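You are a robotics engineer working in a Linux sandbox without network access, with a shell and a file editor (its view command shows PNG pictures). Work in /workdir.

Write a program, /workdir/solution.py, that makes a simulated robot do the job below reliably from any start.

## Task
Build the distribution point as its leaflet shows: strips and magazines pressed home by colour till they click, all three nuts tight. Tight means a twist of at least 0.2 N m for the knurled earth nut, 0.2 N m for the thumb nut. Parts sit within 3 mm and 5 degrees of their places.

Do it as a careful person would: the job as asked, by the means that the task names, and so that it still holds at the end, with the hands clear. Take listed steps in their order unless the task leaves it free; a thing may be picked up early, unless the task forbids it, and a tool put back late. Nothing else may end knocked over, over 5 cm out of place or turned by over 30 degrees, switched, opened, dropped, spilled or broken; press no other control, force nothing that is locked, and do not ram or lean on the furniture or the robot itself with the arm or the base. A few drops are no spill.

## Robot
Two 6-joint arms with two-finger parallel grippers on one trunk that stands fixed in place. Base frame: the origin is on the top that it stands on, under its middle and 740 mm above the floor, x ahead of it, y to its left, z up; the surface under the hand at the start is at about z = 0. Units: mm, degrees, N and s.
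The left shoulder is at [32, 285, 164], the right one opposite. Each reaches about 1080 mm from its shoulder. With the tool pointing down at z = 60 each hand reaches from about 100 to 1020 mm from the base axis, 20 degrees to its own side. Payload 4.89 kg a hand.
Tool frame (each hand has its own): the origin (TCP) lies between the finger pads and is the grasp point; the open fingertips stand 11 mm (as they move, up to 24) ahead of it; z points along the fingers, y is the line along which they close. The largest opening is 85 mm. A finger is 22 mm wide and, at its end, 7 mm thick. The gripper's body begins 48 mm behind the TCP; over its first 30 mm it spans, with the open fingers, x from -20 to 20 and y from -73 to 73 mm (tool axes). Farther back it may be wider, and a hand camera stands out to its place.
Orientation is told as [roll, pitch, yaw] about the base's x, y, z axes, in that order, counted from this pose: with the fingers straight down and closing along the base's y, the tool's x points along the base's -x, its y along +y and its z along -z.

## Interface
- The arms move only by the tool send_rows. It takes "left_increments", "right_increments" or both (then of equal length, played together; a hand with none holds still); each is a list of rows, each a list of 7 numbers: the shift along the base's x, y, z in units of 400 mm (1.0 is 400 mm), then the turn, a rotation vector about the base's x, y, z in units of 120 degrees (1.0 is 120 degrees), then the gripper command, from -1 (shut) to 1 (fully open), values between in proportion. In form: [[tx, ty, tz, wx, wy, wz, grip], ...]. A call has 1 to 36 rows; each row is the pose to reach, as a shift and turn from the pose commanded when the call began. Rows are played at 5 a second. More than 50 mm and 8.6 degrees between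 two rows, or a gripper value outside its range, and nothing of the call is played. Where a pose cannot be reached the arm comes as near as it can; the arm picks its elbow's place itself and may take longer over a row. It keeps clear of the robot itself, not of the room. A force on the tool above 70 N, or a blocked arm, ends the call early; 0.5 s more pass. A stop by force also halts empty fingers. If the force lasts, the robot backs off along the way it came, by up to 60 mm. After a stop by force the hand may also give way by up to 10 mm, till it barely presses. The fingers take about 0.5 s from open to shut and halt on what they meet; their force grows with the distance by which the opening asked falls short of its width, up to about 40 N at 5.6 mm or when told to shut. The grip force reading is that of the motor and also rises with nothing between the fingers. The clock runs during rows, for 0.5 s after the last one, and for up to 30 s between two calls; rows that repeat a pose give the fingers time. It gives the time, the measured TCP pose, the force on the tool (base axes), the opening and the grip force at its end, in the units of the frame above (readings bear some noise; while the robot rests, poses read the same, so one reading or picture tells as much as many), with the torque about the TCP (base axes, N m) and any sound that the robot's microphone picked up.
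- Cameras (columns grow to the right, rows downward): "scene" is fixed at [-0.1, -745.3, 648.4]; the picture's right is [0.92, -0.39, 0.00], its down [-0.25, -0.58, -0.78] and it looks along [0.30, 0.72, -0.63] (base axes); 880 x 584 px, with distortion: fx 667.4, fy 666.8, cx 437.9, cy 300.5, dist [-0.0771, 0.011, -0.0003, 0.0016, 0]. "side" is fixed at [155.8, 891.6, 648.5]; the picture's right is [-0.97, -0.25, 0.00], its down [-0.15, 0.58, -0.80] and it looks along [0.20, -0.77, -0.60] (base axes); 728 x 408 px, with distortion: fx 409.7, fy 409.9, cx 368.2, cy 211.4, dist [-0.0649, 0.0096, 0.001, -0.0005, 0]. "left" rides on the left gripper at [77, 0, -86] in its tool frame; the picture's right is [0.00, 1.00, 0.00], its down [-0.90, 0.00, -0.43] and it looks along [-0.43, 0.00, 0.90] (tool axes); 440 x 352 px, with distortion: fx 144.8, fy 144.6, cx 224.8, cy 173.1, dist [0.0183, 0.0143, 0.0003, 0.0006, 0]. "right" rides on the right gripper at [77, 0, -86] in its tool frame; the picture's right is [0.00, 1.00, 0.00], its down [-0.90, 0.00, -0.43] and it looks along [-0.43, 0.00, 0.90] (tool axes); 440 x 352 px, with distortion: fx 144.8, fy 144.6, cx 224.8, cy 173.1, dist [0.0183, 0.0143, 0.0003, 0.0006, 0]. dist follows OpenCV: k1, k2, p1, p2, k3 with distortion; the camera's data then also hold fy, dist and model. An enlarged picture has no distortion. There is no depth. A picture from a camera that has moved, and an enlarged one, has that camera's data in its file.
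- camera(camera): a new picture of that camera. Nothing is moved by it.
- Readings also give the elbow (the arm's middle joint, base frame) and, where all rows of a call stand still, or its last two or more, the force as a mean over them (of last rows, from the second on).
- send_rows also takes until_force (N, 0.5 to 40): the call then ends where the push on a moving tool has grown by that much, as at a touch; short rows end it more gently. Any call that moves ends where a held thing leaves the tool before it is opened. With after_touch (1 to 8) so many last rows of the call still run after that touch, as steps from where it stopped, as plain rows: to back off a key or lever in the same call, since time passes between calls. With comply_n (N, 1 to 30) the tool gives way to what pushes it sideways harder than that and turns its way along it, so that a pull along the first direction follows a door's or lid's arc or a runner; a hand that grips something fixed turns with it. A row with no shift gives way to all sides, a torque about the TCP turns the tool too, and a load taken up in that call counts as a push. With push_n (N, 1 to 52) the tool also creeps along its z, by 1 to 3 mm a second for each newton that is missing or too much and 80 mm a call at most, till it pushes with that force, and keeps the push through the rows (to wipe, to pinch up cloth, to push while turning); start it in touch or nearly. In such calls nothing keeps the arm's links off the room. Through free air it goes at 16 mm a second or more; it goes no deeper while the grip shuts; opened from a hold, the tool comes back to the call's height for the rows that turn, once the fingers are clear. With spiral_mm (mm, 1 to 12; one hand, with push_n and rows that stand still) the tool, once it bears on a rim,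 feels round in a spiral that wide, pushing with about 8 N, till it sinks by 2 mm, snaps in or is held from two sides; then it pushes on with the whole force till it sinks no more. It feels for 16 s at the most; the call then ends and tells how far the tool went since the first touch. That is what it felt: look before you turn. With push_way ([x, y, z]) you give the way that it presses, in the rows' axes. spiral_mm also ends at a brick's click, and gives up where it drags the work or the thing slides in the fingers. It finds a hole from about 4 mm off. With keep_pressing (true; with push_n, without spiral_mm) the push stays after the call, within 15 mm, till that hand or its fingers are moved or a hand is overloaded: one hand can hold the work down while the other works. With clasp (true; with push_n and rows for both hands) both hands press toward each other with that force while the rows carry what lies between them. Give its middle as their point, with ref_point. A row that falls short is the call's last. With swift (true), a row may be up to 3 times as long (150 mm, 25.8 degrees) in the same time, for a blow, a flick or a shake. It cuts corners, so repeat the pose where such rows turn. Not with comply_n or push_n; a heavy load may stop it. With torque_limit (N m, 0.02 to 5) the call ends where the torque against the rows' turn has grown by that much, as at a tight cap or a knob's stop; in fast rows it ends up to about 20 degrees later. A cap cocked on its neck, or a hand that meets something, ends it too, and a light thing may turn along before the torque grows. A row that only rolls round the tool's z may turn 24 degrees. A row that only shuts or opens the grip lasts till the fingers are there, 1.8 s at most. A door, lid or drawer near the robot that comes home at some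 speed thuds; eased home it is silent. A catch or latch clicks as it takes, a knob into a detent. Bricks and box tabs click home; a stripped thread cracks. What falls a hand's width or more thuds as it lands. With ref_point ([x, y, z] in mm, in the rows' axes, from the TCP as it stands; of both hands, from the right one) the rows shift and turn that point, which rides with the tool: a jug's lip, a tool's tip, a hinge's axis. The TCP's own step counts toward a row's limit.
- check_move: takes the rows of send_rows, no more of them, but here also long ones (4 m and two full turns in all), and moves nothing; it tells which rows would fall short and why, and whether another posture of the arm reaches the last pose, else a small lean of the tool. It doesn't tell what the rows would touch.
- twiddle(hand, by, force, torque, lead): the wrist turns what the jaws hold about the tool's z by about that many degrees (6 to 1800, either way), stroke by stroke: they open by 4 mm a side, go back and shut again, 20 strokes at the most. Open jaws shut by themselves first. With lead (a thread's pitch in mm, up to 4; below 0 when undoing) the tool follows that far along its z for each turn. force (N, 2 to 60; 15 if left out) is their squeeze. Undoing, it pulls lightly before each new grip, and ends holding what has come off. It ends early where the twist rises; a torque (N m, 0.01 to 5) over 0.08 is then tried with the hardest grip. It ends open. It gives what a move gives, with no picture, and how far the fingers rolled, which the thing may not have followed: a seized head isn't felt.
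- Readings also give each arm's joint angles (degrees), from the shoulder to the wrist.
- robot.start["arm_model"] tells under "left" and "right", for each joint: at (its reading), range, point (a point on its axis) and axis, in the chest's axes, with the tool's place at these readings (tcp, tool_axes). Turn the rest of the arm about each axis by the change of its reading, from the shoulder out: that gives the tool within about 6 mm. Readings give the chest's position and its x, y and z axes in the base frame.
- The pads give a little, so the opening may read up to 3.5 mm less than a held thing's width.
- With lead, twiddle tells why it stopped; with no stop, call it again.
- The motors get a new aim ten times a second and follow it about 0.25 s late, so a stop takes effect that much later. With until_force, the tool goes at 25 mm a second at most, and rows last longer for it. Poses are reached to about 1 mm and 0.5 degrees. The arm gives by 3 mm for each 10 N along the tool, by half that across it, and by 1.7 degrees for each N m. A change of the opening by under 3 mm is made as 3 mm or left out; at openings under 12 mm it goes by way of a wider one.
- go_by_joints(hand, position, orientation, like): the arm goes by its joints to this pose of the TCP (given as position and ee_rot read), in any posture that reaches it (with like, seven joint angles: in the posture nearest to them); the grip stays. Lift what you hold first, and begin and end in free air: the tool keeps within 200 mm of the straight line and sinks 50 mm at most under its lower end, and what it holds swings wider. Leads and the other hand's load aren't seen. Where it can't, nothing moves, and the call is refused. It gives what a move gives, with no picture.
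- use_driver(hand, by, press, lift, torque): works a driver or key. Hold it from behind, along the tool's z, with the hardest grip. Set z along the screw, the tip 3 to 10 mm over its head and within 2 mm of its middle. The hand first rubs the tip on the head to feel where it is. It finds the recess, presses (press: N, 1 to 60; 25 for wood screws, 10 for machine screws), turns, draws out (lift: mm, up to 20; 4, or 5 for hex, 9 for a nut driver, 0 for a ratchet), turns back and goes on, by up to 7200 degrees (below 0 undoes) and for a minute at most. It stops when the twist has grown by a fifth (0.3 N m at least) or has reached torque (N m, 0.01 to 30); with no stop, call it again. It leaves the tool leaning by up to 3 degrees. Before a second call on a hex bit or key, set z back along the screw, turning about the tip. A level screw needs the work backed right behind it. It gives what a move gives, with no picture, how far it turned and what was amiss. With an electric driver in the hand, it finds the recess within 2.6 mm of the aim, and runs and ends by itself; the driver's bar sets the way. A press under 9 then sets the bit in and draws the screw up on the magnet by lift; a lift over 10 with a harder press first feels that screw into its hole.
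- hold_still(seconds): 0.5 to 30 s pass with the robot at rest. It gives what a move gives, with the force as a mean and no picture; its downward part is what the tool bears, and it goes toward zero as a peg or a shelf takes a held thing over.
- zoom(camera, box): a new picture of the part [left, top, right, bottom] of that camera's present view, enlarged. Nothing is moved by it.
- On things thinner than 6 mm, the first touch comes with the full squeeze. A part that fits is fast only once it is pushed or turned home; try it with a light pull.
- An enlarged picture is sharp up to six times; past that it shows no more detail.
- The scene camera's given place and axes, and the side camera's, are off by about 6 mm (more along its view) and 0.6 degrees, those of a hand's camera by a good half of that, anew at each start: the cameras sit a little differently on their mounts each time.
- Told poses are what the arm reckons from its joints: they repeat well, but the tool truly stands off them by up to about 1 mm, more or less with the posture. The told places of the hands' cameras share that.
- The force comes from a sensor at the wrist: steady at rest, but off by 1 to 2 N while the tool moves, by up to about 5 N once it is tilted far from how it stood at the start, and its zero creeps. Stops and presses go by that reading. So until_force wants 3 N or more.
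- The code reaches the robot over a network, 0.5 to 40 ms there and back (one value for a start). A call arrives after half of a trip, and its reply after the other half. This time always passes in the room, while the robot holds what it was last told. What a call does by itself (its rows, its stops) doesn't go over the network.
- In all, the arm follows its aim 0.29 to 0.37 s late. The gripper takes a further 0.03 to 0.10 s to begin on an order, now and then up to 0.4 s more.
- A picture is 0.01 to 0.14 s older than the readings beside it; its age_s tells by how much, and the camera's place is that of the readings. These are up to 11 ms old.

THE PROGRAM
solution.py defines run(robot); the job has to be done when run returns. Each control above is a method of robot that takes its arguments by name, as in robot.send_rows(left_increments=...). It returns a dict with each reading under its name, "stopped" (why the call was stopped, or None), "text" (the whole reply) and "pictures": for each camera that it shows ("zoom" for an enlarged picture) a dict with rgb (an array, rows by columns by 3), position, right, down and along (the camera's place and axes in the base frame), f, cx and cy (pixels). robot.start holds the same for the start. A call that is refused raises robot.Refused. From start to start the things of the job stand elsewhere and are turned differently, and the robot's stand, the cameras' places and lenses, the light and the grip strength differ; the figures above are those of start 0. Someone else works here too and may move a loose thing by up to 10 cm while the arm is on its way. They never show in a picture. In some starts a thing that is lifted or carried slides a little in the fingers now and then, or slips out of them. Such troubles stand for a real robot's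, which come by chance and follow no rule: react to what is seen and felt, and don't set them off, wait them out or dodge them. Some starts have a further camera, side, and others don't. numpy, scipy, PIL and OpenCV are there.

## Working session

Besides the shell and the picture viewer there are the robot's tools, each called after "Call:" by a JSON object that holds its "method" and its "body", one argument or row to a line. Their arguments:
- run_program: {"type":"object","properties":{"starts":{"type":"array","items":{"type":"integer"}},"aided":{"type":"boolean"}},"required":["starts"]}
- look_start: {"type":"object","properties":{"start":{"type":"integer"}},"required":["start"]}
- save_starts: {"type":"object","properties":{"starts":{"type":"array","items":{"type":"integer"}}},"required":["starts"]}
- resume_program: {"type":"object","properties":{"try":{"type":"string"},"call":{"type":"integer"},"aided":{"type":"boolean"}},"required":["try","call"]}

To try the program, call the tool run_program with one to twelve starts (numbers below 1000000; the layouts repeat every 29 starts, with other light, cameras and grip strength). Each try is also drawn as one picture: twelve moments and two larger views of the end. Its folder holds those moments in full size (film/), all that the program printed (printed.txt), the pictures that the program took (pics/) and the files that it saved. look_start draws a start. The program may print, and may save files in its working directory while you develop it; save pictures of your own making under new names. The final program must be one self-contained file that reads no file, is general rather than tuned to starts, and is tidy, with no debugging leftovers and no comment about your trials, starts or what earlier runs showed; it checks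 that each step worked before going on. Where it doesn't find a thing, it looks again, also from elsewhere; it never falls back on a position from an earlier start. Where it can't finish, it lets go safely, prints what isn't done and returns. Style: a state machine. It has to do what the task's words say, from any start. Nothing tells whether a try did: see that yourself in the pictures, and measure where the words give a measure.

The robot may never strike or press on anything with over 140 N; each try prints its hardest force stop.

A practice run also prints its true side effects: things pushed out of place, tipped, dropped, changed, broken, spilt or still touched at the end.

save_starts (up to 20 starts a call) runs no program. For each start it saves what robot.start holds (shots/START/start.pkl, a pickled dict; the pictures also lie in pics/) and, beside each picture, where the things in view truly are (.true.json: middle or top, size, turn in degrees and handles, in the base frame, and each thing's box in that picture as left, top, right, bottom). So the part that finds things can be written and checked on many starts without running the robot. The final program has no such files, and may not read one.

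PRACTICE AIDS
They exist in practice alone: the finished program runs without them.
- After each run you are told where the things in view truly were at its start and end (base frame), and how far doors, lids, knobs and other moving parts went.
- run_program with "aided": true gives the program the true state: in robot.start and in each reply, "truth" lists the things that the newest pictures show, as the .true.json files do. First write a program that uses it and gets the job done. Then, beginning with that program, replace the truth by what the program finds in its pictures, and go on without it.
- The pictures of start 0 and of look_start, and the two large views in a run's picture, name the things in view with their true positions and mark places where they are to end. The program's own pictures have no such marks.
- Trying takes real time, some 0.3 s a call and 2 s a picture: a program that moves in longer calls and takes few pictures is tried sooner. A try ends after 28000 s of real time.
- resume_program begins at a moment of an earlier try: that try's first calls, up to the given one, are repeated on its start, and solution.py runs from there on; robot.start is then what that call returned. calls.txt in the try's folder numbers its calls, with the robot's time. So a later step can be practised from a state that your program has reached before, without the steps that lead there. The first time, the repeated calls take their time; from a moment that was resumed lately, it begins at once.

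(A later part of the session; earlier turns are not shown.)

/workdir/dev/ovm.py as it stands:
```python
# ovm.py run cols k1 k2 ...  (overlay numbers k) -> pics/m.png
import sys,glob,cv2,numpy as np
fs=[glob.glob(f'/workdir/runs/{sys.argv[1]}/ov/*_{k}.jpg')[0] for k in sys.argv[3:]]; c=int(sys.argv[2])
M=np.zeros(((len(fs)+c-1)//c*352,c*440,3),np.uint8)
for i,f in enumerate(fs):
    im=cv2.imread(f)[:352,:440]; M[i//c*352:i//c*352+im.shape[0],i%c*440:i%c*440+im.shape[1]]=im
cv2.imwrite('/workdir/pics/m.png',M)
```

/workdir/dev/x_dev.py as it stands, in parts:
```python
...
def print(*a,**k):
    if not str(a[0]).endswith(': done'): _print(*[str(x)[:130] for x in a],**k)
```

```bash
cd /workdir/dev; cat sl.py; python3 sl.py 025_start49 100 260 | cut -c1-260 | head -150
```

```text
import sys,re,glob
# sl.py run [from to] [all]   : notes only, or everything with 'all'
f=glob.glob(f'/workdir/runs/{sys.argv[1]}/log.txt')[0]
a=int(sys.argv[2]) if len(sys.argv)>2 else 0; b=int(sys.argv[3]) if len(sys.argv)>3 else 10**9; full=len(sys.argv)>4; n=0
for e in open(f).read().split('\n'):
    m=re.match(r'#(\d+)',e) or re.search(r'see (\d+)_',e) or re.search(r'call=(\d+)',e)
    if m: n=int(m.group(1))
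    if not a<=n<=b or not e or (not full and not e.startswith('##')) or 'STATE choose' in e: continue
    for x,y in [("_increments",""),("the force on the tool changed by as much as was asked","FORCE"),("the commanded pose now lies on the row's line, as far along as the tool got",""),("the commanded pose is now the measured one","=meas"),("send_rows ",""),("position: ","p"),("ee_rot: ","r"),("mean force: ","mF"),("finger_force: ","ff"),("force: ","F"),("moment: ","M"),("width: ","w"),("time_s: ","t"),("'",""),(", ",","),(".0,",","),(".0]","]"),("stopped in row","STOP"),("## ",""),("-0.0 ","0 "),("-0.0]","0]"),("-0.0,","0,"),(" 0.0 "," 0 "),("[0.0 ","[0 "),("measure_","")]: e=e.replace(x,y)
    if full and sys.argv[4]!='j': e=re.sub(r'joint angles: \[[^\]]*\];?','',e); e=re.sub(r'; F\[[^\]]*\]; mF','; mF',e)
    print(e.strip())
see 102_31 identify orange magazine~ q=0.74 like=0.80/1.0 d=[-1.2 -11.4 0 0 0 2.5] at=[180.2 -641.9 -0] yaw=175.0 up=[0 0 1] px=1.7 cpu=0.2
see 106_32 identify green magazine~ q=0.71 like=0.77/1.0 d=[1.5 -18.1 11.0 -90.0 -2.9 2.9] at=[443.1 -743.9 11] yaw=86.2 up=[0 -1.0 -0] px=1.5 cpu=0.2
see 109_33 identify earth bar~ q=0.74 like=0.75/1.0 d=[1.3 -1.6 0.1 -0.1 0 3.3] at=[506.6 -771.7 0.1] yaw=93.3 up=[0 0 1] px=1.4 cpu=0.1
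FOUND case [279.0 -313.6 48.7] 0.83; earth bar [506.8 -771.5 6.2] 0.76; earth nut [498.8 -394.2 7.6] 0.83; first grommet [495.0 -353.4 9.5] 0.88; second grommet [325.5 -761.1 9.5] 0.92; orange strip [182.0 -540.2 10.1] 0.83; blue strip [410.9 -532.6 15.8] 0.88
STATE approach earth bar right t=63 call=116 way=None
see 119_34 lying earth bar q=0.80 like=0.81/1.0 d=[0.8 1.2 0.2 0 0.1 0] at=[505.5 -770.8 0.2] yaw=93.2 up=[0 0 1] px=3.0 cpu=0.2
see 119_35 lying earth bar q=0.80 like=0.81/1.0 d=[0.8 1.2 0.2 0 0.1 0] at=[505.5 -770.8 0.2] yaw=93.2 up=[0 0 1] px=3.0 cpu=0.6
STATE grip earth bar right t=75 call=120 way=(30,30)
see 123_36 lying earth bar q=0.83 like=0.81/1.0 d=[0.6 0 0.1 0 -0.2 0] at=[505.5 -770.2 0.1] yaw=93.2 up=[0 0 1] px=3.6 cpu=0.1
see 126_37 learn_hold earth bar q=0.77 like=0.00/0.0 d=[0.5 -0.1 0.1 0 -0.7 0.2] at=[505.8 -770.5 0.6] yaw=93.2 up=[0 0 1] px=3.0 cpu=0.0
see 128_38 hold earth bar* q=0.78 like=0.00/0.0 d=[0.1 0 -0.1 0 -0.2 0.1] at=[505.2 -770.1 70.6] yaw=93.1 up=[0 0 1] px=3.0 cpu=0.0
STATE carry earth bar right t=84 call=128 way=(30,30) hold=[0.6 -0.1 0 -0.1 -0.9 0.3]
see 131_39 lying case q=0.86 like=0.79/0.6 d=[-1.6 -0.2 0.7 0 -0.1 -0] at=[278.3 -312.1 0.7] yaw=-73.5 up=[0 0 1] px=0.8 cpu=0.5
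see 132_40 hold earth bar* q=0.62 like=0.00/0.0 d=[0.1 0 0.3 0 -0.3 -0.3] at=[221.5 -331.5 120.3] yaw=106.5 up=[0 0 1] px=3.0 cpu=0.0
see 132_41 hold earth bar* q=0.67 like=0.00/0.0 d=[0.1 0.1 1.1 0.1 -1.8 -0.4] at=[221.4 -331.2 119.1] yaw=106.6 up=[0 0 1] px=3.0 cpu=0.1
STATE line_up earth bar right t=90 call=133 way=(30,30) hold=[0.7 0 1.1 0 -2.7 -0.1]
see 136_42 hold earth bar* q=0.68 like=0.00/0.0 d=[0.2 0 0 0 -0.2 -0] at=[220.8 -329.3 59.4] yaw=106.5 up=[0 0 1] px=3.0 cpu=0.0
see 137_43 seat case q=0.98 like=0.00/0.0 d=[0 -0.2 0.2 0 0 0] at=[278.1 -312.1 0.8] yaw=-73.5 up=[0 0 1] px=2.5 cpu=0.1
STATE press earth bar right t=95 call=138 way=(30,30) hold=[0.9 -0.1 1.1 0 -3.0 -0.2]
sink 6.0 -> height -1.29 side [0.6 0.2]
sink 10.0 -> height -1.39 side [0.7 0.4]
height -1.39
STATE release earth bar right t=100 call=140 way=(30,30) hold=[0.9 -0.1 1.1 0 -3.0 -0.2]
STATE check earth bar right t=105 call=143 way=(30,30)
see 144_44 lying case q=0.84 like=0.77/0.8 d=[-0.1 0.4 0.6 0 -0.1 -0] at=[278.4 -312.0 0.6] yaw=-73.5 up=[0 0 1] px=0.7 cpu=0.5
see 145_45 seated earth bar q=0.86 like=0.86/0.9 d=[-0.1 0.2 -0.7 0 -0.1 0.1] at=[221.1 -328.9 22] yaw=-73.4 up=[0 0 1] px=3.0 cpu=0.3
STATE approach earth nut right t=105 call=145 way=None
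see 150_46 lying earth nut q=0.78 like=0.95/1.0 d=[-1.0 1.5 0 0.0 0 -0] at=[497.6 -392.9 0] yaw=8.9 up=[0 0 1] px=3.9 cpu=0.1
see 150_47 lying earth nut q=0.78 like=0.95/1.0 d=[-1.0 1.5 0 0.0 0 -0] at=[497.6 -392.9 0] yaw=8.9 up=[0 0 1] px=3.9 cpu=0.8
STATE grip earth nut left t=120 call=151 way=(25,42)
see 154_48 lying earth nut q=0.82 like=0.96/1.0 d=[0.5 0.6 -0.1 0.1 0 0] at=[498.0 -392.2 -0.1] yaw=8.9 up=[0 0 1] px=5.5 cpu=0.1
see 157_49 learn_hold earth nut q=0.50 like=0.00/0.0 d=[0.4 0.3 0.2 -0.1 0.5 0] at=[500.1 -392.7 1] yaw=-111.0 up=[0 0.2 1] px=5.2 cpu=0.0
see 159_50 hold earth nut* q=0.91 like=0.00/0.0 d=[0 0 0 0.0 0 -0] at=[500.1 -392.5 70.2] yaw=-111.0 up=[0 0.2 1] px=5.2 cpu=0.1
STATE carry earth nut left t=130 call=159 way=(25,42) hold=[4.7 2.8 0.7 -6.7 -12.1 119.5]
see 164_51 lying case q=0.82 like=0.73/0.8 d=[1.2 0.5 -1.2 0 -0.1 -0.1] at=[279.3 -313.1 -1.2] yaw=-73.6 up=[0 0 1] px=0.8 cpu=0.7
see 165_52 hold earth nut* q=0.58 like=0.00/0.0 d=[0 0 0 0 0 -0.1] at=[221.0 -329.5 121.1] yaw=-43.4 up=[0 0 1] px=5.2 cpu=0.1
STATE line_up earth nut left t=139 call=166 way=(25,42) hold=[4.7 2.8 0.7 -6.7 -12.1 119.4]
see 169_53 hold earth nut* q=0.59 like=0.00/0.0 d=[0 0 0 0 0 -0] at=[222.1 -329.2 57.7] yaw=-43.4 up=[0 0 1] px=5.2 cpu=0.1
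see 170_54 seat case q=0.88 like=0.00/0.0 d=[-0.7 0 0.3 0 0 -0] at=[279.1 -312.5 -1] yaw=-73.6 up=[0 0 1] px=2.9 cpu=0.1
STATE press earth nut left t=145 call=171 way=(25,42) hold=[4.7 2.8 0.7 -6.8 -12.1 119.4]
sink 6.0 -> height 14.70 side [-0.9 -0.3]
sink 12.0 -> height 11.80 side [-1.1 -1.6]
height 2.50
STATE tighten earth nut left t=166 call=174 way=(25,42) hold=[4.7 2.8 0.7 -6.8 -12.1 119.4]
height 66.16
STATE check earth nut left t=325 call=185 way=(25,42)
see 186_55 lying case q=0.81 like=0.70/0.9 d=[0.3 -0.1 -0.9 -0.2 0 -1.1] at=[279.0 -312.7 -0.9] yaw=-74.7 up=[0 0 1] px=0.8 cpu=0.5
see 187_56 seated earth nut q=0.77 like=0.81/1.0 d=[-0.6 0.1 0.7 -0.1 -0.1 -0] at=[221.2 -327.9 34] yaw=-74.7 up=[0 0 1] px=4.3 cpu=0.2
STATE shift_case first grommet left t=325 call=187 way=None
see 193_57 lying case q=0.82 like=0.79/0.9 d=[-0.3 0.4 0.8 0 0.2 0.1] at=[279.5 -312.1 0.8] yaw=-74.6 up=[0 0 1] px=0.9 cpu=0.6
see 199_58 lying case q=0.53 like=0.66/0.9 d=[-12.8 -12.8 -1.2 -0.1 0 -0.5] at=[285.0 -324.4 -1.2] yaw=-75.1 up=[0 0 1] px=0.9 cpu=0.7
TROUBLE in shift_case: the case is not where it was
STATE recover first grommet right t=365 call=199 way=None
STATE find first grommet right t=367 call=200 way=None
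see 204_59 identify case~ q=0.83 like=0.83/1.0 d=[6.1 7.3 0.3 0 0.1 -179.7] at=[278.8 -312.7 0.3] yaw=-74.7 up=[0 0 1] px=0.8 cpu=1.0
see 205_60 identify orange strip~ q=0.70 like=0.78/1.0 d=[-6.4 -11.2 10.4 -90.1 1.2 -1.1] at=[185.9 -554.5 10.4] yaw=21.0 up=[0 -1.0 -0] px=2.3 cpu=0.3
see 209_61 identify green strip~ q=0.56 like=0.72/0.5 d=[-10.5 -4.5 0 0 0 6] at=[313.3 -551.5 0] yaw=103.5 up=[0 0 1] px=2.2 cpu=0.2
see 210_62 identify second grommet~ q=0.83 like=0.96/1.0 d=[-0.4 0.4 0.2 0 0.0 2.3] at=[492.8 -352.2 0.2] yaw=167.3 up=[0 0 1] px=3.2 cpu=0.2
see 211_63 identify second thumb nut~ q=0.57 like=0.89/1.0 d=[-1.6 1.5 -0.1 0 0 8] at=[478.4 -195.2 -0.1] yaw=8.0 up=[0 0 1] px=2.6 cpu=0.0
see 212_64 identify second thumb nut~ q=0.74 like=0.93/1.0 d=[-2.4 0.8 0.1 0 0 -4.9] at=[432.6 -378.4 0.1] yaw=-4.9 up=[0 0 1] px=3.0 cpu=0.0
FOUND case [278.9 -312.8 48.5] 0.83; first grommet [492.7 -352.2 9.8] 0.83 MISSING [green strip]
STATE shift_case first grommet right t=372 call=214 way=None
see 217_65 lying case q=0.78 like=0.74/0.9 d=[0.9 0.8 0.7 0 0.1 0] at=[279.9 -313.3 0.7] yaw=-74.7 up=[0 0 1] px=0.9 cpu=0.7
see 223_66 lying case q=0.50 like=0.65/0.9 d=[-11.7 -12.9 -0.1 -0.1 0.1 2.9] at=[285.7 -326.6 -0.1] yaw=-71.8 up=[0 0 1] px=0.8 cpu=0.7
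TROUBLE in shift_case: the case is not where it was
STATE recover first grommet right t=408 call=223 way=None
STATE find first grommet right t=410 call=224 way=None
see 228_67 identify case~ q=0.80 like=0.81/1.0 d=[7.1 5.9 0.2 0 0.1 -179.7] at=[279.9 -313.0 0.2] yaw=-74.7 up=[0 0 1] px=0.8 cpu=1.0
see 229_68 identify green strip~ q=0.63 like=0.65/0.8 d=[-9.8 -5.0 0.1 -0.1 0 6.1] at=[313.8 -547.4 0.1] yaw=103.6 up=[0 0 1] px=2.2 cpu=0.2
see 230_69 identify blue strip~ q=0.82 like=0.80/1.0 d=[-4.2 -2.4 0 -0.1 0 2.7] at=[410.4 -532.2 0] yaw=100.2 up=[0 0 1] px=1.9 cpu=0.2
see 231_70 identify second grommet~ q=0.83 like=0.94/1.0 d=[0.9 -0.9 0 0.0 0 2.3] at=[494.4 -352.2 0] yaw=167.3 up=[0 0 1] px=2.1 cpu=0.2
see 232_71 identify second thumb nut~ q=0.84 like=0.94/1.0 d=[-0.2 -0.2 -0.3 0 0 12.2] at=[479.8 -196.0 -0.3] yaw=12.2 up=[0 0 1] px=2.0 cpu=0.0
see 233_72 identify second thumb nut~ q=0.84 like=0.93/1.0 d=[-0.7 0 0.1 0 0 -9.7] at=[434.3 -378.3 0.1] yaw=-9.7 up=[0 0 1] px=2.3 cpu=0.0
FOUND case [280.0 -313.0 48.4] 0.80; first grommet [494.4 -352.2 9.6] 0.83 MISSING [green strip]
STATE shift_case first grommet right t=413 call=233 way=None
see 236_73 lying case q=0.80 like=0.78/0.9 d=[0.3 0 0.7 0 0.1 0] at=[280.0 -313.2 0.7] yaw=-74.7 up=[0 0 1] px=0.9 cpu=0.6
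see 242_74 lying case q=0.49 like=0.62/0.9 d=[-11.5 -12.9 0.1 0 0.2 2.9] at=[285.7 -326.6 0.1] yaw=-71.7 up=[0 0 1] px=0.8 cpu=0.7
TROUBLE in shift_case: the case is not where it was
STATE recover first grommet right t=444 call=242 way=None
STATE find first grommet right t=446 call=243 way=None
see 247_75 identify case~ q=0.80 like=0.79/1.0 d=[8.0 5.8 0.3 0.1 0.1 -179.6] at=[279.8 -314.0 0.3] yaw=-74.6 up=[0 0 1] px=0.9 cpu=1.1
see 248_76 identify orange strip~ q=0.68 like=0.76/1.0 d=[-1.7 -10.5 10.3 -90.1 1.1 -1] at=[187.5 -555.6 10.3] yaw=21.1 up=[0 -1.0 -0] px=2.3 cpu=0.3
see 249_77 identify orange magazine~ q=0.74 like=0.81/1.0 d=[-1.1 7.4 0.1 -0.1 0 2.2] at=[180.1 -642.7 0.1] yaw=174.7 up=[0 0 1] px=2.1 cpu=0.3
see 252_78 identify green strip~ q=0.77 like=0.81/1.0 d=[-4.4 -5.3 0.1 -0.1 0 6.1] at=[315.9 -556.4 0.1] yaw=103.6 up=[0 0 1] px=2.1 cpu=0.3
see 254_79 identify blue strip~ q=0.85 like=0.83/1.0 d=[-6.3 -2.6 0 -0.1 0 2.8] at=[410.9 -533.7 0] yaw=100.3 up=[0 0 1] px=2.0 cpu=0.3
see 255_80 identify second grommet~ q=0.85 like=0.94/1.0 d=[-2.3 0.4 0 0.0 0 -5.1] at=[494.8 -353.5 0] yaw=167.4 up=[0 0 1] px=2.1 cpu=0.2
see 256_81 identify second thumb nut~ q=0.76 like=0.94/1.0 d=[-0.3 0.2 0.2 0 0 -9.3] at=[479.7 -197.5 0.2] yaw=-9.3 up=[0 0 1] px=2.4 cpu=0.0
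see 257_82 identify second thumb nut~ q=0.82 like=0.93/1.0 d=[-0.4 0.6 0.1 0 0 -7.5] at=[434.6 -379.6 0.1] yaw=-7.5 up=[0 0 1] px=2.1 cpu=0.0
FOUND case [279.9 -314.1 48.5] 0.80; first grommet [494.8 -353.5 9.6] 0.85 MISSING []
STATE approach first grommet right t=449 call=258 way=None
```

```bash
cd /workdir/dev; python3 sl.py 025_start49 188 199 all | cut -c1-330; echo ....; python3 sl.py 025_start49 258 402 | grep -v identify | cut -c1-220 | head -60
```

```text
#188 L check_move {left: 27r [185.4,828.7,315.2,0.3,0.3,102.4,-0.1]} -> every row is in reach
#189 L {left: 28r [185.4,828.7,315.2,0.3,0.3,102.4,-0.1]} -> t347.1; p[406.8,499.1,442.9]; r[0,0.1,35.1]; F[0.7,0,-0.2]; M[0.01,0.1,0]; w38.0; ff0.0;
#190 R check_move {right: 27r [512.5,295.5,-344.1,-0,0,170.3,-0.5]} -> every row is in reach
#191 R {right: 24r [516.6,276.3,-262.3,-0,0,165.4,-1]} -> t352.6; p[334.7,-405.5,179.1]; r[-0.2,-0.1,10.4]; F[-0.5,0,0.5]; M[0,-0.08,0.01]; w0.0; ff24.3;
#192 R {right: 4r [-4.1,19.2,-81.9,-0,-0,4.9,-1]} -> t354.1; p[330.2,-385.7,97]; r[-0.1,-0.1,15]; F[0.1,-0.5,0.5]; M[0.08,0.01,0]; w0.0; ff24.0;
see 193_57 lying case q=0.82 like=0.79/0.9 d=[-0.3 0.4 0.8 0 0.2 0.1] at=[279.5 -312.1 0.8] yaw=-74.6 up=[0 0 1] px=0.9 cpu=0.6
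#194 R {right: 4r [-0.2,-0.4,-34.8,0.2,0.1,0.2,-1]} -> t356.2; p[330.5,-386,62.3]; r[-0.2,-0.2,15.5]; F[0,0.6,-0.3]; M[-0.09,0,0]; w0.0; ff24.3;
#195 R {right: 17r [0,0,-47,0,0,0,-1],until_force: 6.0} -> t359.4; p[330.6,-386.2,29.1]; r[-0.2,-0.1,15.5]; F[-0.3,-0.4,1]; M[0.05,-0.09,0.01]; w0.0; ff24.5;  STOP 13 (right hand): FORCE;
#196 R {right: 7r [21.3,-21.1,0,0,0,0,-1],push_n: 6.0} -> t360.6; p[335.9,-390.6,29]; r[-0.1,-0.1,15.5]; F[-2.3,-0.1,1.7]; M[0.07,-0.08,-0.01]; w0.0; ff22.2;  stops so far: 1,the hardest at 70 N; STOP 4 (right hand): the force on the tool passed its limit at 70 N (the readings are from after the stop); =meas
#197 R {right: 13r [-0.1,0,35,0,0,0,-1],until_force: 12.0} -> t363.9; p[335.2,-390.4,64.1]; r[-0.2,-0.2,15.5]; F[-0.2,0,-0.8]; M[0,-0.03,-0.02]; w0.0; ff24.1;  stops so far: 1,the hardest at 70 N
#198 R {right: 4r [-0.1,0,35,0,0,0,-1]} -> t365.3; p[334.9,-390.2,99.1]; r[-0.2,-0.2,15.5]; F[-0.2,-0.2,-0.4]; M[0.02,-0.03,-0.02]; w0.0; ff24.0;  stops so far: 1,the hardest at 70 N
see 199_58 lying case q=0.53 like=0.66/0.9 d=[-12.8 -12.8 -1.2 -0.1 0 -0.5] at=[285.0 -324.4 -1.2] yaw=-75.1 up=[0 0 1] px=0.9 cpu=0.7
TROUBLE in shift_case: the case is not where it was
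STATE recover first grommet right t=365 call=199 way=None
....
STATE approach first grommet right t=449 call=258 way=None
see 261_83 lying first grommet q=0.92 like=0.96/1.0 d=[0.3 -0.7 0.2 0 0.1 -0.1] at=[494.6 -352.8 0.2] yaw=167.3 up=[0 0 1] px=4.3 cpu=0.2
STATE grip first grommet right t=462 call=262 way=(35,31)
see 265_84 lying first grommet q=0.85 like=0.80/1.0 d=[0.3 -0.4 0.5 0 0.1 0] at=[494.4 -352.3 0.5] yaw=167.3 up=[0 0 1] px=5.8 cpu=0.1
see 268_85 learn_hold first grommet q=0.80 like=0.00/0.0 d=[0.3 -0.1 -0.3 -0.1 -0.1 -0.1] at=[494.1 -352.5 1.1] yaw=167.7 up=[0 0 1] px=4.5 cpu=0.0
see 270_86 hold first grommet* q=0.92 like=0.00/0.0 d=[-0.1 0 0.1 0 0 0] at=[493.7 -352.3 71] yaw=167.6 up=[0 0 1] px=4.5 cpu=0.0
STATE carry first grommet right t=471 call=270 way=(35,31) hold=[0.2 -0.1 -0.2 -0.1 -0.1 -0]
STATE put_down first grommet right t=471 call=270 way=(35,31) hold=[0.2 -0.1 -0.2 -0.1 -0.1 -0]
STATE let_go first grommet right t=505 call=273 way=(35,31) hold=[0.2 -0.1 -0.2 -0.1 -0.1 -0]
STATE approach first grommet right t=516 call=277 way=(35,31)
see 282_87 lying first grommet q=0.87 like=0.83/1.0 d=[0.6 -0.1 0 0 0 -0] at=[420.3 -159.2 -0] yaw=89.8 up=[0 0 1] px=4.3 cpu=0.2
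STATE grip first grommet left t=531 call=283 way=(35,31)
see 286_88 lying first grommet q=0.73 like=0.55/1.0 d=[0.3 0.1 -0.1 0 -0.1 -0] at=[420.3 -158.9 -0.1] yaw=89.8 up=[0 0 1] px=5.9 cpu=0.2
see 289_89 learn_hold first grommet q=0.89 like=0.00/0.0 d=[0.1 0 -0.2 -0.3 0.1 -0.2] at=[420.8 -158.9 -0.2] yaw=89.6 up=[0 0 1] px=4.6 cpu=0.0
see 291_90 hold first grommet* q=0.82 like=0.00/0.0 d=[-0.1 0 0.1 0 0 0] at=[420.5 -159.5 70.7] yaw=89.6 up=[0 0 1] px=4.6 cpu=0.0
STATE carry first grommet left t=540 call=291 way=(35,31) hold=[0.1 0 -0.1 -0.3 0.1 -0.2]
STATE put_down first grommet left t=540 call=291 way=(35,31) hold=[0.1 0 -0.1 -0.3 0.1 -0.2]
STATE let_go first grommet left t=574 call=294 way=(35,31) hold=[0.1 0 -0.1 -0.3 0.1 -0.2]
STATE approach first grommet left t=585 call=298 way=(35,31)
see 302_91 lying first grommet q=0.90 like=0.87/1.0 d=[0.3 -0.1 0 0.1 0 -0.2] at=[300.4 160.3 0] yaw=89.9 up=[0 0 1] px=4.3 cpu=0.1
STATE grip first grommet left t=596 call=303 way=(0,31)
see 306_92 lying first grommet q=0.83 like=0.77/1.0 d=[-0.1 0 0 0.0 0.1 0] at=[300.5 160.2 0] yaw=89.9 up=[0 0 1] px=5.9 cpu=0.1
see 309_93 learn_hold first grommet q=0.90 like=0.00/0.0 d=[0.5 0.1 0.2 0.2 0.4 0] at=[300.2 160.0 -0.3] yaw=90.0 up=[0 0 1] px=4.6 cpu=0.0
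see 311_94 hold first grommet* q=0.84 like=0.00/0.0 d=[0 0 0.0 0 0 0] at=[299.7 160.2 69.6] yaw=90.0 up=[0 0 1] px=4.6 cpu=0.0
STATE carry first grommet left t=606 call=311 way=(0,31) hold=[0.5 0.1 0.3 0.2 0.4 0]
STATE put_down first grommet left t=606 call=311 way=(0,31) hold=[0.5 0.1 0.3 0.2 0.4 0]
STATE let_go first grommet left t=641 call=314 way=(0,31) hold=[0.5 0.1 0.3 0.2 0.4 0]
STATE approach first grommet left t=653 call=318 way=(0,31)
see 323_95 lying first grommet q=0.93 like=0.96/1.0 d=[1.2 0 0.2 0 -0.1 -0.1] at=[421.4 -1.7 0.2] yaw=-45.2 up=[0 0 1] px=4.3 cpu=0.2
STATE grip first grommet right t=666 call=324 way=(0,31)
see 327_96 lying first grommet q=0.92 like=0.93/1.0 d=[-0.1 0.3 0.5 -0.1 -0.2 0] at=[421.5 -1.4 0.5] yaw=-45.2 up=[0 0 1] px=5.8 cpu=0.1
see 330_97 learn_hold first grommet q=0.78 like=0.00/0.0 d=[0.2 0.1 -0.6 0.4 0 -0.2] at=[421.6 -1.7 0.2] yaw=-45.3 up=[0 0 1] px=4.5 cpu=0.0
see 332_98 hold first grommet* q=0.94 like=0.00/0.0 d=[-0.1 0 0.1 0 0.0 0] at=[421.1 -2.0 70.5] yaw=-45.4 up=[0 0 1] px=4.5 cpu=0.0
STATE carry first grommet right t=675 call=332 way=(0,31) hold=[0.1 0.2 -0.5 0.4 0 -0.2]
STATE put_down first grommet right t=675 call=332 way=(0,31) hold=[0.1 0.2 -0.5 0.4 0 -0.2]
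STATE let_go first grommet right t=711 call=335 way=(0,31) hold=[0.1 0.2 -0.5 0.4 0 -0.2]
STATE approach first grommet right t=722 call=339 way=(0,31)
see 342_99 lying first grommet q=0.88 like=0.89/1.0 d=[0.4 -6.7 0.3 -0.1 -0.1 -0.2] at=[426.9 -159.0 0.3] yaw=89.9 up=[0 0 1] px=4.3 cpu=0.2
STATE grip first grommet right t=730 call=343 way=(10,31)
see 346_100 lying first grommet q=0.70 like=0.55/1.0 d=[-0.5 0 0.7 0 0 0] at=[426.9 -159.6 0.7] yaw=89.9 up=[0 0 1] px=6.2 cpu=0.1
see 349_101 learn_hold first grommet q=0.81 like=0.00/0.0 d=[0.3 0 -0.4 0 -0.1 0.2] at=[426.5 -159.9 0.9] yaw=89.9 up=[0 0 1] px=4.8 cpu=0.0
see 351_102 hold first grommet* q=0.64 like=0.00/0.0 d=[-0.1 0 0.1 0 0.1 -0.1] at=[426.4 -159.9 71.2] yaw=90.0 up=[0 0 1] px=4.8 cpu=0.0
see 351_103 hold first grommet* q=0.91 like=0.00/0.0 d=[0 0 1.3 0.1 0 -0] at=[426.4 -159.6 70] yaw=89.9 up=[0 0 1] px=4.7 cpu=0.0
STATE carry first grommet right t=740 call=351 way=(10,31) hold=[0.3 0 0.9 0.1 -0.1 0.2]
STATE put_down first grommet right t=740 call=351 way=(10,31) hold=[0.3 0 0.9 0.1 -0.1 0.2]
STATE let_go first grommet right t=773 call=354 way=(10,31) hold=[0.3 0 0.9 0.1 -0.1 0.2]
STATE approach first grommet right t=785 call=358 way=(10,31)
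see 363_104 lying first grommet q=0.88 like=0.83/1.0 d=[-1.0 0.2 0.2 0 0.0 0.1] at=[300.6 159.1 0.2] yaw=90.0 up=[0 0 1] px=4.2 cpu=0.2
STATE grip first grommet left t=799 call=364 way=(45,31)
see 367_105 lying first grommet q=0.66 like=0.44/1.0 d=[0.5 0.1 0.2 0.1 0 -0.1] at=[300.5 159.6 0.2] yaw=89.9 up=[0 0 1] px=6.0 cpu=0.1
see 370_106 learn_hold first grommet q=0.89 like=0.00/0.0 d=[-0.5 0 -0.4 -0.1 0 0.1] at=[300.9 159.3 0.1] yaw=90.0 up=[0 0 1] px=4.8 cpu=0.0
see 372_107 hold first grommet* q=0.90 like=0.00/0.0 d=[-0.1 0 0.1 0 0 -0.1] at=[300.4 159.5 70.7] yaw=90.1 up=[0 0 1] px=4.8 cpu=0.0
STATE carry first grommet left t=809 call=372 way=(45,31) hold=[-0.6 0 -0.3 -0.1 0 0]
STATE put_down first grommet left t=809 call=372 way=(45,31) hold=[-0.6 0 -0.3 -0.1 0 0]
STATE let_go first grommet left t=842 call=375 way=(45,31) hold=[-0.6 0 -0.3 -0.1 0 0]
STATE approach first grommet left t=853 call=379 way=(45,31)
see 382_108 lying first grommet q=0.95 like=0.94/1.0 d=[-0.3 0 0 0 0.1 0] at=[420.4 -0.8 -0] yaw=44.8 up=[0 0 1] px=4.2 cpu=0.1
STATE grip first grommet left t=859 call=383 way=(40,31)
see 386_109 lying first grommet q=0.84 like=0.73/1.0 d=[0.6 0.1 -0.1 0 0 -0] at=[420.8 -0.4 -0.1] yaw=44.8 up=[0 0 1] px=6.0 cpu=0.1
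see 389_110 learn_hold first grommet q=0.97 like=0.00/0.0 d=[-0.2 0.1 0.2 0 0.1 -0.2] at=[420.8 -0.4 0.1] yaw=45.2 up=[0 0 1] px=4.7 cpu=0.0
```

```bash
cd /workdir/dev; python3 sl.py 025_start45 100 260 | grep -v "hold .*\*\|identify\|learn" | cut -c1-200 | head -60; python3 sl.py 025_start49 218 222 all | cut -c1-330; python3 sl.py 025_start49 237 241 all | cut -c1-330
```

```text
FOUND case [309.7 -430.3 48.8] 0.80; earth bar [563.3 -759.4 6.2] 0.81; earth nut [476.9 -519.2 7.6] 0.89; first grommet [493.4 -569.4 9.5] 0.89; second grommet [376.5 -779.0 9.5] 0.90; green strip [3
STATE approach earth bar right t=73 call=117 way=None
see 120_36 lying earth bar q=0.84 like=0.84/1.0 d=[3.7 1.5 1.7 0 -0.2 -0.2] at=[559.5 -758.1 1.7] yaw=138.0 up=[0 0 1] px=3.7 cpu=0.2
STATE grip earth bar right t=87 call=121 way=(138,30)
see 124_37 lying earth bar q=0.89 like=0.88/1.0 d=[0.1 0.1 1.5 0 0.1 0.2] at=[559.5 -758.1 1.5] yaw=138.1 up=[0 0 1] px=5.6 cpu=0.1
STATE carry earth bar right t=96 call=129 way=(138,30) hold=[0.2 0 0 0.1 0.1 -0.1]
see 132_40 lying case q=0.83 like=0.85/1.0 d=[-2.4 -2.2 0.8 0.2 -0.1 0] at=[307.6 -428.1 0.8] yaw=-88.4 up=[0 0 1] px=0.7 cpu=0.5
TROUBLE in carry: the right arm would come too near the robot
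STATE recover earth bar right t=102 call=134 way=(138,30) hold=[0.3 0 0 0.1 0.2 -0.2]
STATE carry earth bar right t=104 call=135 way=(138,30) hold=[0.3 0 0 0.1 0.2 -0.2]
STATE put_down earth bar right t=104 call=135 way=(138,30) hold=[0.3 0 0 0.1 0.2 -0.2]
STATE let_go earth bar right t=113 call=139 way=(138,30) hold=[0.3 0 0 0.1 0.2 -0.2]
STATE approach earth bar right t=124 call=143 way=(138,30)
see 148_42 lying earth bar q=0.83 like=0.84/1.0 d=[-1.6 0.6 -1.2 -0.1 -0.3 -0.4] at=[299.6 158.8 -1.2] yaw=89.6 up=[0 0 1] px=3.1 cpu=0.2
STATE grip earth bar left t=135 call=149 way=(105,30)
see 152_43 lying earth bar q=0.88 like=0.90/1.0 d=[0.1 0.1 -0.7 -0.1 -0.1 0.2] at=[299.6 158.9 -0.7] yaw=89.8 up=[0 0 1] px=4.0 cpu=0.1
STATE carry earth bar left t=145 call=157 way=(105,30) hold=[-0.3 0 0.3 0 0.3 -0.1]
see 165_46 lying case q=0.88 like=0.82/0.9 d=[1.9 -1.6 -0.9 0.1 0 -0] at=[306.0 -429.9 -0.9] yaw=-88.5 up=[0 0 1] px=0.8 cpu=0.5
STATE line_up earth bar left t=154 call=167 way=(105,30) hold=[-0.2 0 0.3 0 0.2 -0]
see 171_49 seat case q=0.94 like=0.00/0.0 d=[0.3 -0.3 0.4 0 -0.1 -0] at=[305.7 -430.2 -0.5] yaw=-88.5 up=[0 0 1] px=2.4 cpu=0.1
STATE press earth bar left t=159 call=172 way=(105,30) hold=[-0.1 0 0.2 0 0.2 0.1]
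sink 6.0 -> height 0.62 side [0.2 1.2]
sink 10.0 -> height 0.62 side [0.2 1.2]
height 0.62
STATE release earth bar left t=164 call=174 way=(105,30) hold=[-0.1 0 0.2 0 0.2 0.1]
STATE check earth bar left t=170 call=177 way=(105,30)
see 178_50 lying case q=0.87 like=0.81/0.9 d=[-0.2 -0.2 -0.5 0 0 0] at=[305.5 -430.0 -0.5] yaw=-88.5 up=[0 0 1] px=0.8 cpu=0.5
see 179_51 seated earth bar q=0.78 like=0.80/0.9 d=[0.6 0.4 -0.9 0 0.3 0.1] at=[246.0 -432.1 20.6] yaw=-88.4 up=[0 0 1] px=3.1 cpu=0.2
STATE approach earth nut left t=170 call=179 way=None
see 184_52 lying earth nut q=0.79 like=0.94/1.0 d=[-2.6 2.1 0 0.1 -0.1 -0] at=[474.1 -517.4 0] yaw=7.4 up=[0 0 1] px=3.9 cpu=0.1
see 184_53 lying earth nut q=0.79 like=0.94/1.0 d=[-2.6 2.1 0 0.1 -0.1 -0] at=[474.1 -517.4 0] yaw=7.4 up=[0 0 1] px=3.9 cpu=0.8
STATE grip earth nut right t=184 call=185 way=(33,42)
see 188_54 lying earth nut q=0.78 like=0.94/1.0 d=[-0.2 -0.2 0.1 0.1 0.2 -0] at=[473.9 -517.6 0.1] yaw=7.4 up=[0 0 1] px=5.6 cpu=0.1
STATE carry earth nut right t=195 call=193 way=(33,42) hold=[-0.6 -0.1 0 0.0 0.2 30]
STATE put_down earth nut right t=195 call=193 way=(33,42) hold=[-0.6 -0.1 0 0.0 0.2 30]
STATE let_go earth nut right t=200 call=196 way=(33,42) hold=[-0.6 -0.1 0 0.0 0.2 30]
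STATE approach earth nut right t=212 call=200 way=(33,42)
see 205_57 lying earth nut q=0.79 like=0.93/1.0 d=[-1.2 -0.8 0 -0.1 0.1 0] at=[418.4 -159.3 -0] yaw=-45.2 up=[0 0 1] px=4.4 cpu=0.1
see 205_58 lying earth nut q=0.79 like=0.93/1.0 d=[-1.2 -0.8 0 -0.1 0.1 0] at=[418.4 -159.3 -0] yaw=-45.2 up=[0 0 1] px=4.4 cpu=0.8
STATE grip earth nut left t=222 call=206 way=(0,42)
see 209_59 lying earth nut q=0.80 like=0.94/1.0 d=[-0.5 0 0 0 0.2 -0] at=[418.1 -159.0 -0] yaw=-45.2 up=[0 0 1] px=6.5 cpu=0.1
STATE carry earth nut left t=233 call=214 way=(0,42) hold=[-0.4 0 0.2 0 0.2 0]
see 220_62 lying case q=0.85 like=0.82/0.8 d=[-0.9 0.9 -0.6 0 0.1 0] at=[306.4 -429.0 -0.6] yaw=-88.4 up=[0 0 1] px=0.9 cpu=0.7
STATE line_up earth nut left t=247 call=222 way=(0,42) hold=[-0.4 0.1 0.1 -0.1 0.1 0.1]
see 226_65 seat case q=0.82 like=0.00/0.0 d=[0 0.1 0.2 -0.1 0.1 0.1] at=[306.5 -428.8 -0.4] yaw=-88.4 up=[0 0 1] px=2.7 cpu=0.1
STATE press earth nut left t=252 call=227 way=(0,42) hold=[-0.4 0.1 0.1 -0.1 0.2 0.1]
sink 6.0 -> height 6.52 side [-0.8 0.7]
height 6.52
STATE tighten earth nut left t=255 call=228 way=(0,42) hold=[-0.4 0.1 0.1 -0.1 0.2 0.1]
height 70.65
STATE check earth nut left t=415 call=237 way=(0,42)
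see 238_66 lying case q=0.85 like=0.76/0.7 d=[-0.8 0.4 -0.5 0.1 0.1 -0.5] at=[306.9 -428.1 -0.5] yaw=-88.8 up=[0 0 1] px=0.9 cpu=0.7
see 239_67 seated earth nut q=0.65 like=0.78/1.0 d=[-0.2 -0.2 0 0.1 0.1 0] at=[246.7 -429.1 33.3] yaw=-88.8 up=[0 0 1] px=4.3 cpu=0.2
STATE shift_case first grommet left t=415 call=239 way=None
see 245_68 lying case q=0.80 like=0.77/0.9 d=[0.2 1.0 0.8 0.2 0.1 0.1] at=[308.1 -428.2 0.8] yaw=-88.7 up=[0 0 1] px=0.9 cpu=0.7
see 251_69 lying case q=0.79 like=0.77/0.9 d=[-6.3 2.3 0.8 0.2 0.1 -1.6] at=[310.8 -451.8 0.8] yaw=-90.3 up=[0 0 1] px=0.9 cpu=0.7
STATE shift_case first grommet right t=454 call=251 way=None
see 254_70 lying case q=0.80 like=0.76/0.9 d=[0.1 0.1 0.6 0.2 0.1 0] at=[310.9 -451.9 0.6] yaw=-90.3 up=[0 0 1] px=0.9 cpu=0.8
see 260_71 lying case q=0.79 like=0.77/0.9 d=[-6.2 3.2 0.6 0.3 0.1 -2.1] at=[314.0 -475.6 0.6] yaw=-92.5 up=[0 0 1] px=0.9 cpu=0.7
STATE approach first grommet right t=482 call=260 way=None
#218 R {right: 4r [0.2,0.4,-34.9,-0,0.1,0.2,-1]} -> t399.4; p[330.4,-385.9,63.7]; r[0.1,-0.2,15.1]; F[-0.2,0.1,0.4]; M[-0.02,-0.04,0]; w0.0; ff25.6;  stops so far: 1,the hardest at 70 N
#219 R {right: 17r [0,0,-47,0,0,0,-1],until_force: 6.0} -> t402.7; p[330.8,-385.9,29.2]; r[0,-0.2,15.2]; F[0.4,-0.5,0.5]; M[0.05,0,0.01]; w0.0; ff22.3;  stops so far: 1,the hardest at 70 N; STOP 14 (right hand): FORCE;
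#220 R {right: 6r [21.3,-21.1,0,0,0,0,-1],push_n: 6.0} -> t403.8; p[335.7,-390,29]; r[0.1,-0.1,15.2]; F[0,0.2,0.5]; M[-0.06,-0.05,-0.01]; w0.0; ff22.2;  stops so far: 2,the hardest at 70 N; STOP 4 (right hand): the force on the tool passed its limit at 70 N (the readings are from after the stop); =meas
#221 R {right: 13r [-0,-0.1,35,0,0,0,-1],until_force: 12.0} -> t407.0; p[334.6,-389.4,64]; r[0,-0.2,15.2]; F[-0.2,-0.3,-1]; M[0.03,-0.04,-0.02]; w0.0; ff25.7;  stops so far: 2,the hardest at 70 N
#222 R {right: 4r [-0,-0.1,35,0,0,0,-1]} -> t408.5; p[334.6,-389.3,99.4]; r[0.1,-0.2,15.1]; F[0,-0.1,-0.7]; M[0.01,-0.01,-0.01]; w0.0; ff26.0;  stops so far: 2,the hardest at 70 N
#237 R {right: 4r [-0.3,0.7,-35.1,0.1,0,0.2,-1]} -> t434.7; p[330.8,-386,63.8]; r[0.1,-0.4,15.7]; F[0.2,0.7,0.3]; M[-0.1,0.02,0]; w0.0; ff25.3;  stops so far: 2,the hardest at 70 N
#238 R {right: 17r [0,0,-47,0,0,0,-1],until_force: 6.0} -> t438.0; p[331.2,-386.2,29.1]; r[0.1,-0.4,15.6]; F[0.2,-0.5,0.3]; M[0.05,0,0.01]; w0.0; ff22.0;  stops so far: 2,the hardest at 70 N; STOP 14 (right hand): FORCE;
#239 R {right: 6r [21.3,-21.1,0,0,0,0,-1],push_n: 6.0} -> t439.1; p[336.3,-389.9,29.3]; r[0.1,-0.3,15.6]; F[0.5,-0.8,0.1]; M[0.1,0.04,0]; w0.0; ff26.1;  stops so far: 3,the hardest at 70 N; STOP 4 (right hand): the force on the tool passed its limit at 70 N (the readings are from after the stop); =meas
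#240 R {right: 13r [-0.2,-0.1,35,0,0,0,-1],until_force: 12.0} -> t442.4; p[335.5,-389.7,63.9]; r[0.1,-0.4,15.6]; F[0.2,-0.3,-0.4]; M[0.04,0.03,-0.01]; w0.0; ff25.3;  stops so far: 3,the hardest at 70 N
#241 R {right: 4r [-0.2,-0.1,35,0,0,0,-1]} -> t443.8; p[335.6,-389.6,99.1]; r[0.1,-0.4,15.6]; F[0,-0.2,-0.7]; M[0.03,0,0]; w0.0; ff25.7;  stops so far: 3,the hardest at 70 N
```

```bash
cd /workdir/dev; python3 sl.py 025_start45 244 259 all | cut -c1-300; ls ../runs/025_start49 ../runs/025_start49/film; python3 ovm.py 025_start49 3 57 58 59
```

```text
#244 R {right: 12r [-61.9,-196.5,-343.9,-0,-0,6.2,-1]} -> t442.3; p[337.6,-511.7,97.6]; r[0,-0.2,1.2]; F[1.5,-1,0.5]; M[0.15,0.22,0.01]; w0.0; ff27.8;
see 245_68 lying case q=0.80 like=0.77/0.9 d=[0.2 1.0 0.8 0.2 0.1 0.1] at=[308.1 -428.2 0.8] yaw=-88.7 up=[0 0 1] px=0.9 cpu=0.7
#246 R {right: 4r [0.1,0.4,-35.3,0,0.3,-0.1,-1]} -> t444.5; p[337.7,-511.5,62.4]; r[0.1,-0.1,0.7]; F[1.7,0,0.4]; M[0.02,0.25,0]; w0.0; ff28.4;
#247 R {right: 17r [0,0,-47,0,0,0,-1],until_force: 6.0} -> t447.8; p[337.8,-511.4,28.8]; r[0.1,-0.1,0.7]; F[1.4,-0.2,0.9]; M[0.04,0.18,0.01]; w0.0; ff24.7;  STOP 14 (right hand): FORCE;
#248 R {right: 6r [0.6,-30,0,0,0,0,-1],push_n: 6.0} -> t449.7; p[338.5,-539.9,28.9]; r[0.2,-0.1,0.7]; F[0,8.5,7.8]; M[-0.06,0.27,-0.01]; w0.0; ff24.7;
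#249 R {right: 13r [-0.1,-0.1,35,0,0,0,-1],until_force: 12.0} -> t453.0; p[338.9,-541.2,62.2]; r[0.1,-0.1,0.7]; F[1.7,-0.4,-1]; M[0.07,0.25,0]; w0.0; ff27.6;
#250 R {right: 4r [-0.1,-0.1,35,0,0,0,-1]} -> t454.4; p[338.8,-541.1,97.4]; r[0.1,-0.1,0.7]; F[1.4,0.2,-0.3]; M[-0.04,0.19,-0.01]; w0.0; ff27.7;
see 251_69 lying case q=0.79 like=0.77/0.9 d=[-6.3 2.3 0.8 0.2 0.1 -1.6] at=[310.8 -451.8 0.8] yaw=-90.3 up=[0 0 1] px=0.9 cpu=0.7
STATE shift_case first grommet right t=454 call=251 way=None
#252 R check_move {right: 2r [0.6,5.2,1.3,-0.1,0.3,-1.1,-1]} -> every row is in reach
#253 R {right: 3r [0.6,5.2,1.3,-0.1,0.3,-1.1,-1]} -> t469.5; p[338.7,-536.1,98.7]; r[-0.2,0.1,-0.2]; F[1,-0.7,-0.4]; M[0.1,0.14,0.01]; w0.0; ff28.6;
see 254_70 lying case q=0.80 like=0.76/0.9 d=[0.1 0.1 0.6 0.2 0.1 0] at=[310.9 -451.9 0.6] yaw=-90.3 up=[0 0 1] px=0.9 cpu=0.8
#255 R {right: 4r [0.5,0.3,-34.9,0.2,0.1,-0.2,-1]} -> t471.8; p[339.3,-535.9,63.8]; r[0.1,0.5,-0.1]; F[0.9,0,0.3]; M[0,0.14,0.03]; w0.0; ff28.3;
#256 R {right: 17r [0,0,-47,0,0,0,-1],until_force: 6.0} -> t475.2; p[339.6,-536,28.7]; r[0,0.4,-0.1]; F[1.8,-0.7,1]; M[0.08,0.24,0.03]; w0.0; ff25.1;  STOP 14 (right hand): FORCE;
#257 R {right: 7r [-0.2,-30,0,0,0,0,-1],push_n: 6.0} -> t477.3; p[339.3,-564.2,28.8]; r[0.2,0.4,-0.6]; F[1.1,6.4,3.9]; M[-0.02,0.11,-0.02]; w0.0; ff25.0;
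#258 R {right: 13r [0.2,-0.1,35,0,0,0,-1],until_force: 12.0} -> t480.6; p[339.5,-565.9,62.3]; r[0.2,0.4,-0.6]; F[1,0,-0.4]; M[-0.01,0.14,0.01]; w0.0; ff28.0;
#259 R {right: 4r [0.2,-0.1,35,0,0,0,-1]} -> t482.1; p[339.2,-565.8,97.6]; r[0.2,0.4,-0.6]; F[1.5,-0.5,-0.3]; M[0.07,0.23,-0.01]; w0.0; ff27.9;
../runs/025_start49:
calls.txt
film
film.png
fits.pkl
log.txt
ov
pics
printed.txt
solution.py

../runs/025_start49/film:
00_0s.png
01_24s.png
02_46s.png
03_68s.png
04_95s.png
05_121s.png
06_166s.png
07_341s.png
08_438s.png
09_570s.png
10_711s.png
11_919s.png
```

View /workdir/pics/m.png

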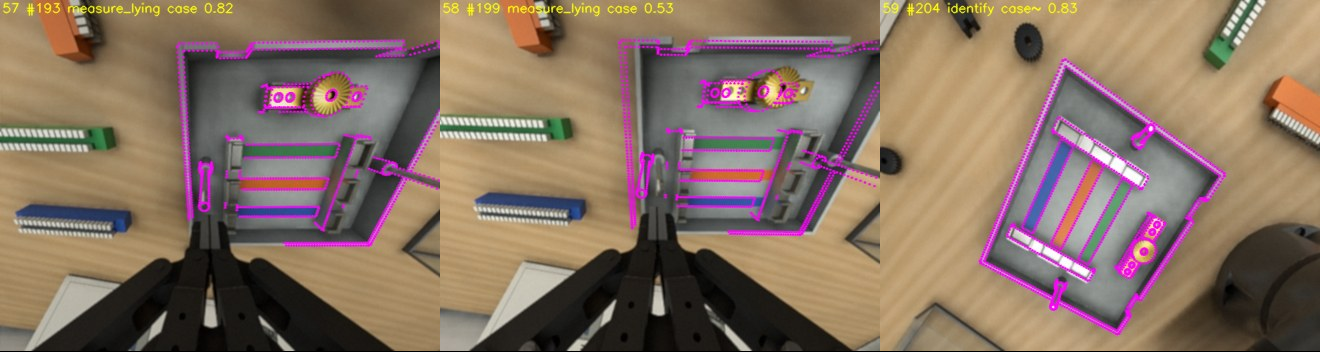

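View /workdir/runs/025_start49/film/08_438s.png

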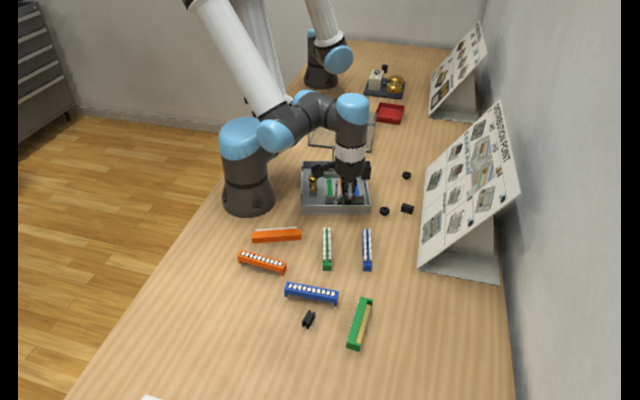

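```bash
cd /workdir/dev; sed -n 190,200p ../runs/025_start49/calls.txt | cut -c1-150; cat > ../solution.py <<'E'
import numpy as np
def run(robot):
    def go(d,n,**k):
        rows=[[d[0]*i/n/400,d[1]*i/n/400,d[2]*i/n/400,0,0,0,-1] for i in list(range(1,n+1))+[n,n]]
        r=robot.send_rows(right_increments=rows,**k)
        print(d,r['right_position'],r['right_ee_rot'],r['right_force'],r['right_moment'],r['right_width'],r['stopped'])
    go((0,0,3),1)
    for i in range(9): go((2.1,-2.1,0),1,until_force=30)
    go((-6,6,0),2)
    go((2.66,-9.64,0),4,until_force=30)
    go((2.66,-9.64,0),4,until_force=30)
E
```

```text
190 347.2 s check_move
191 352.6 s send_rows
192 354.1 s send_rows
193 354.1 s zoom
194 356.2 s send_rows
195 359.4 s send_rows
196 360.6 s send_rows
197 363.9 s send_rows
198 365.3 s send_rows
199 365.3 s zoom
200 367.1 s hold_still
```

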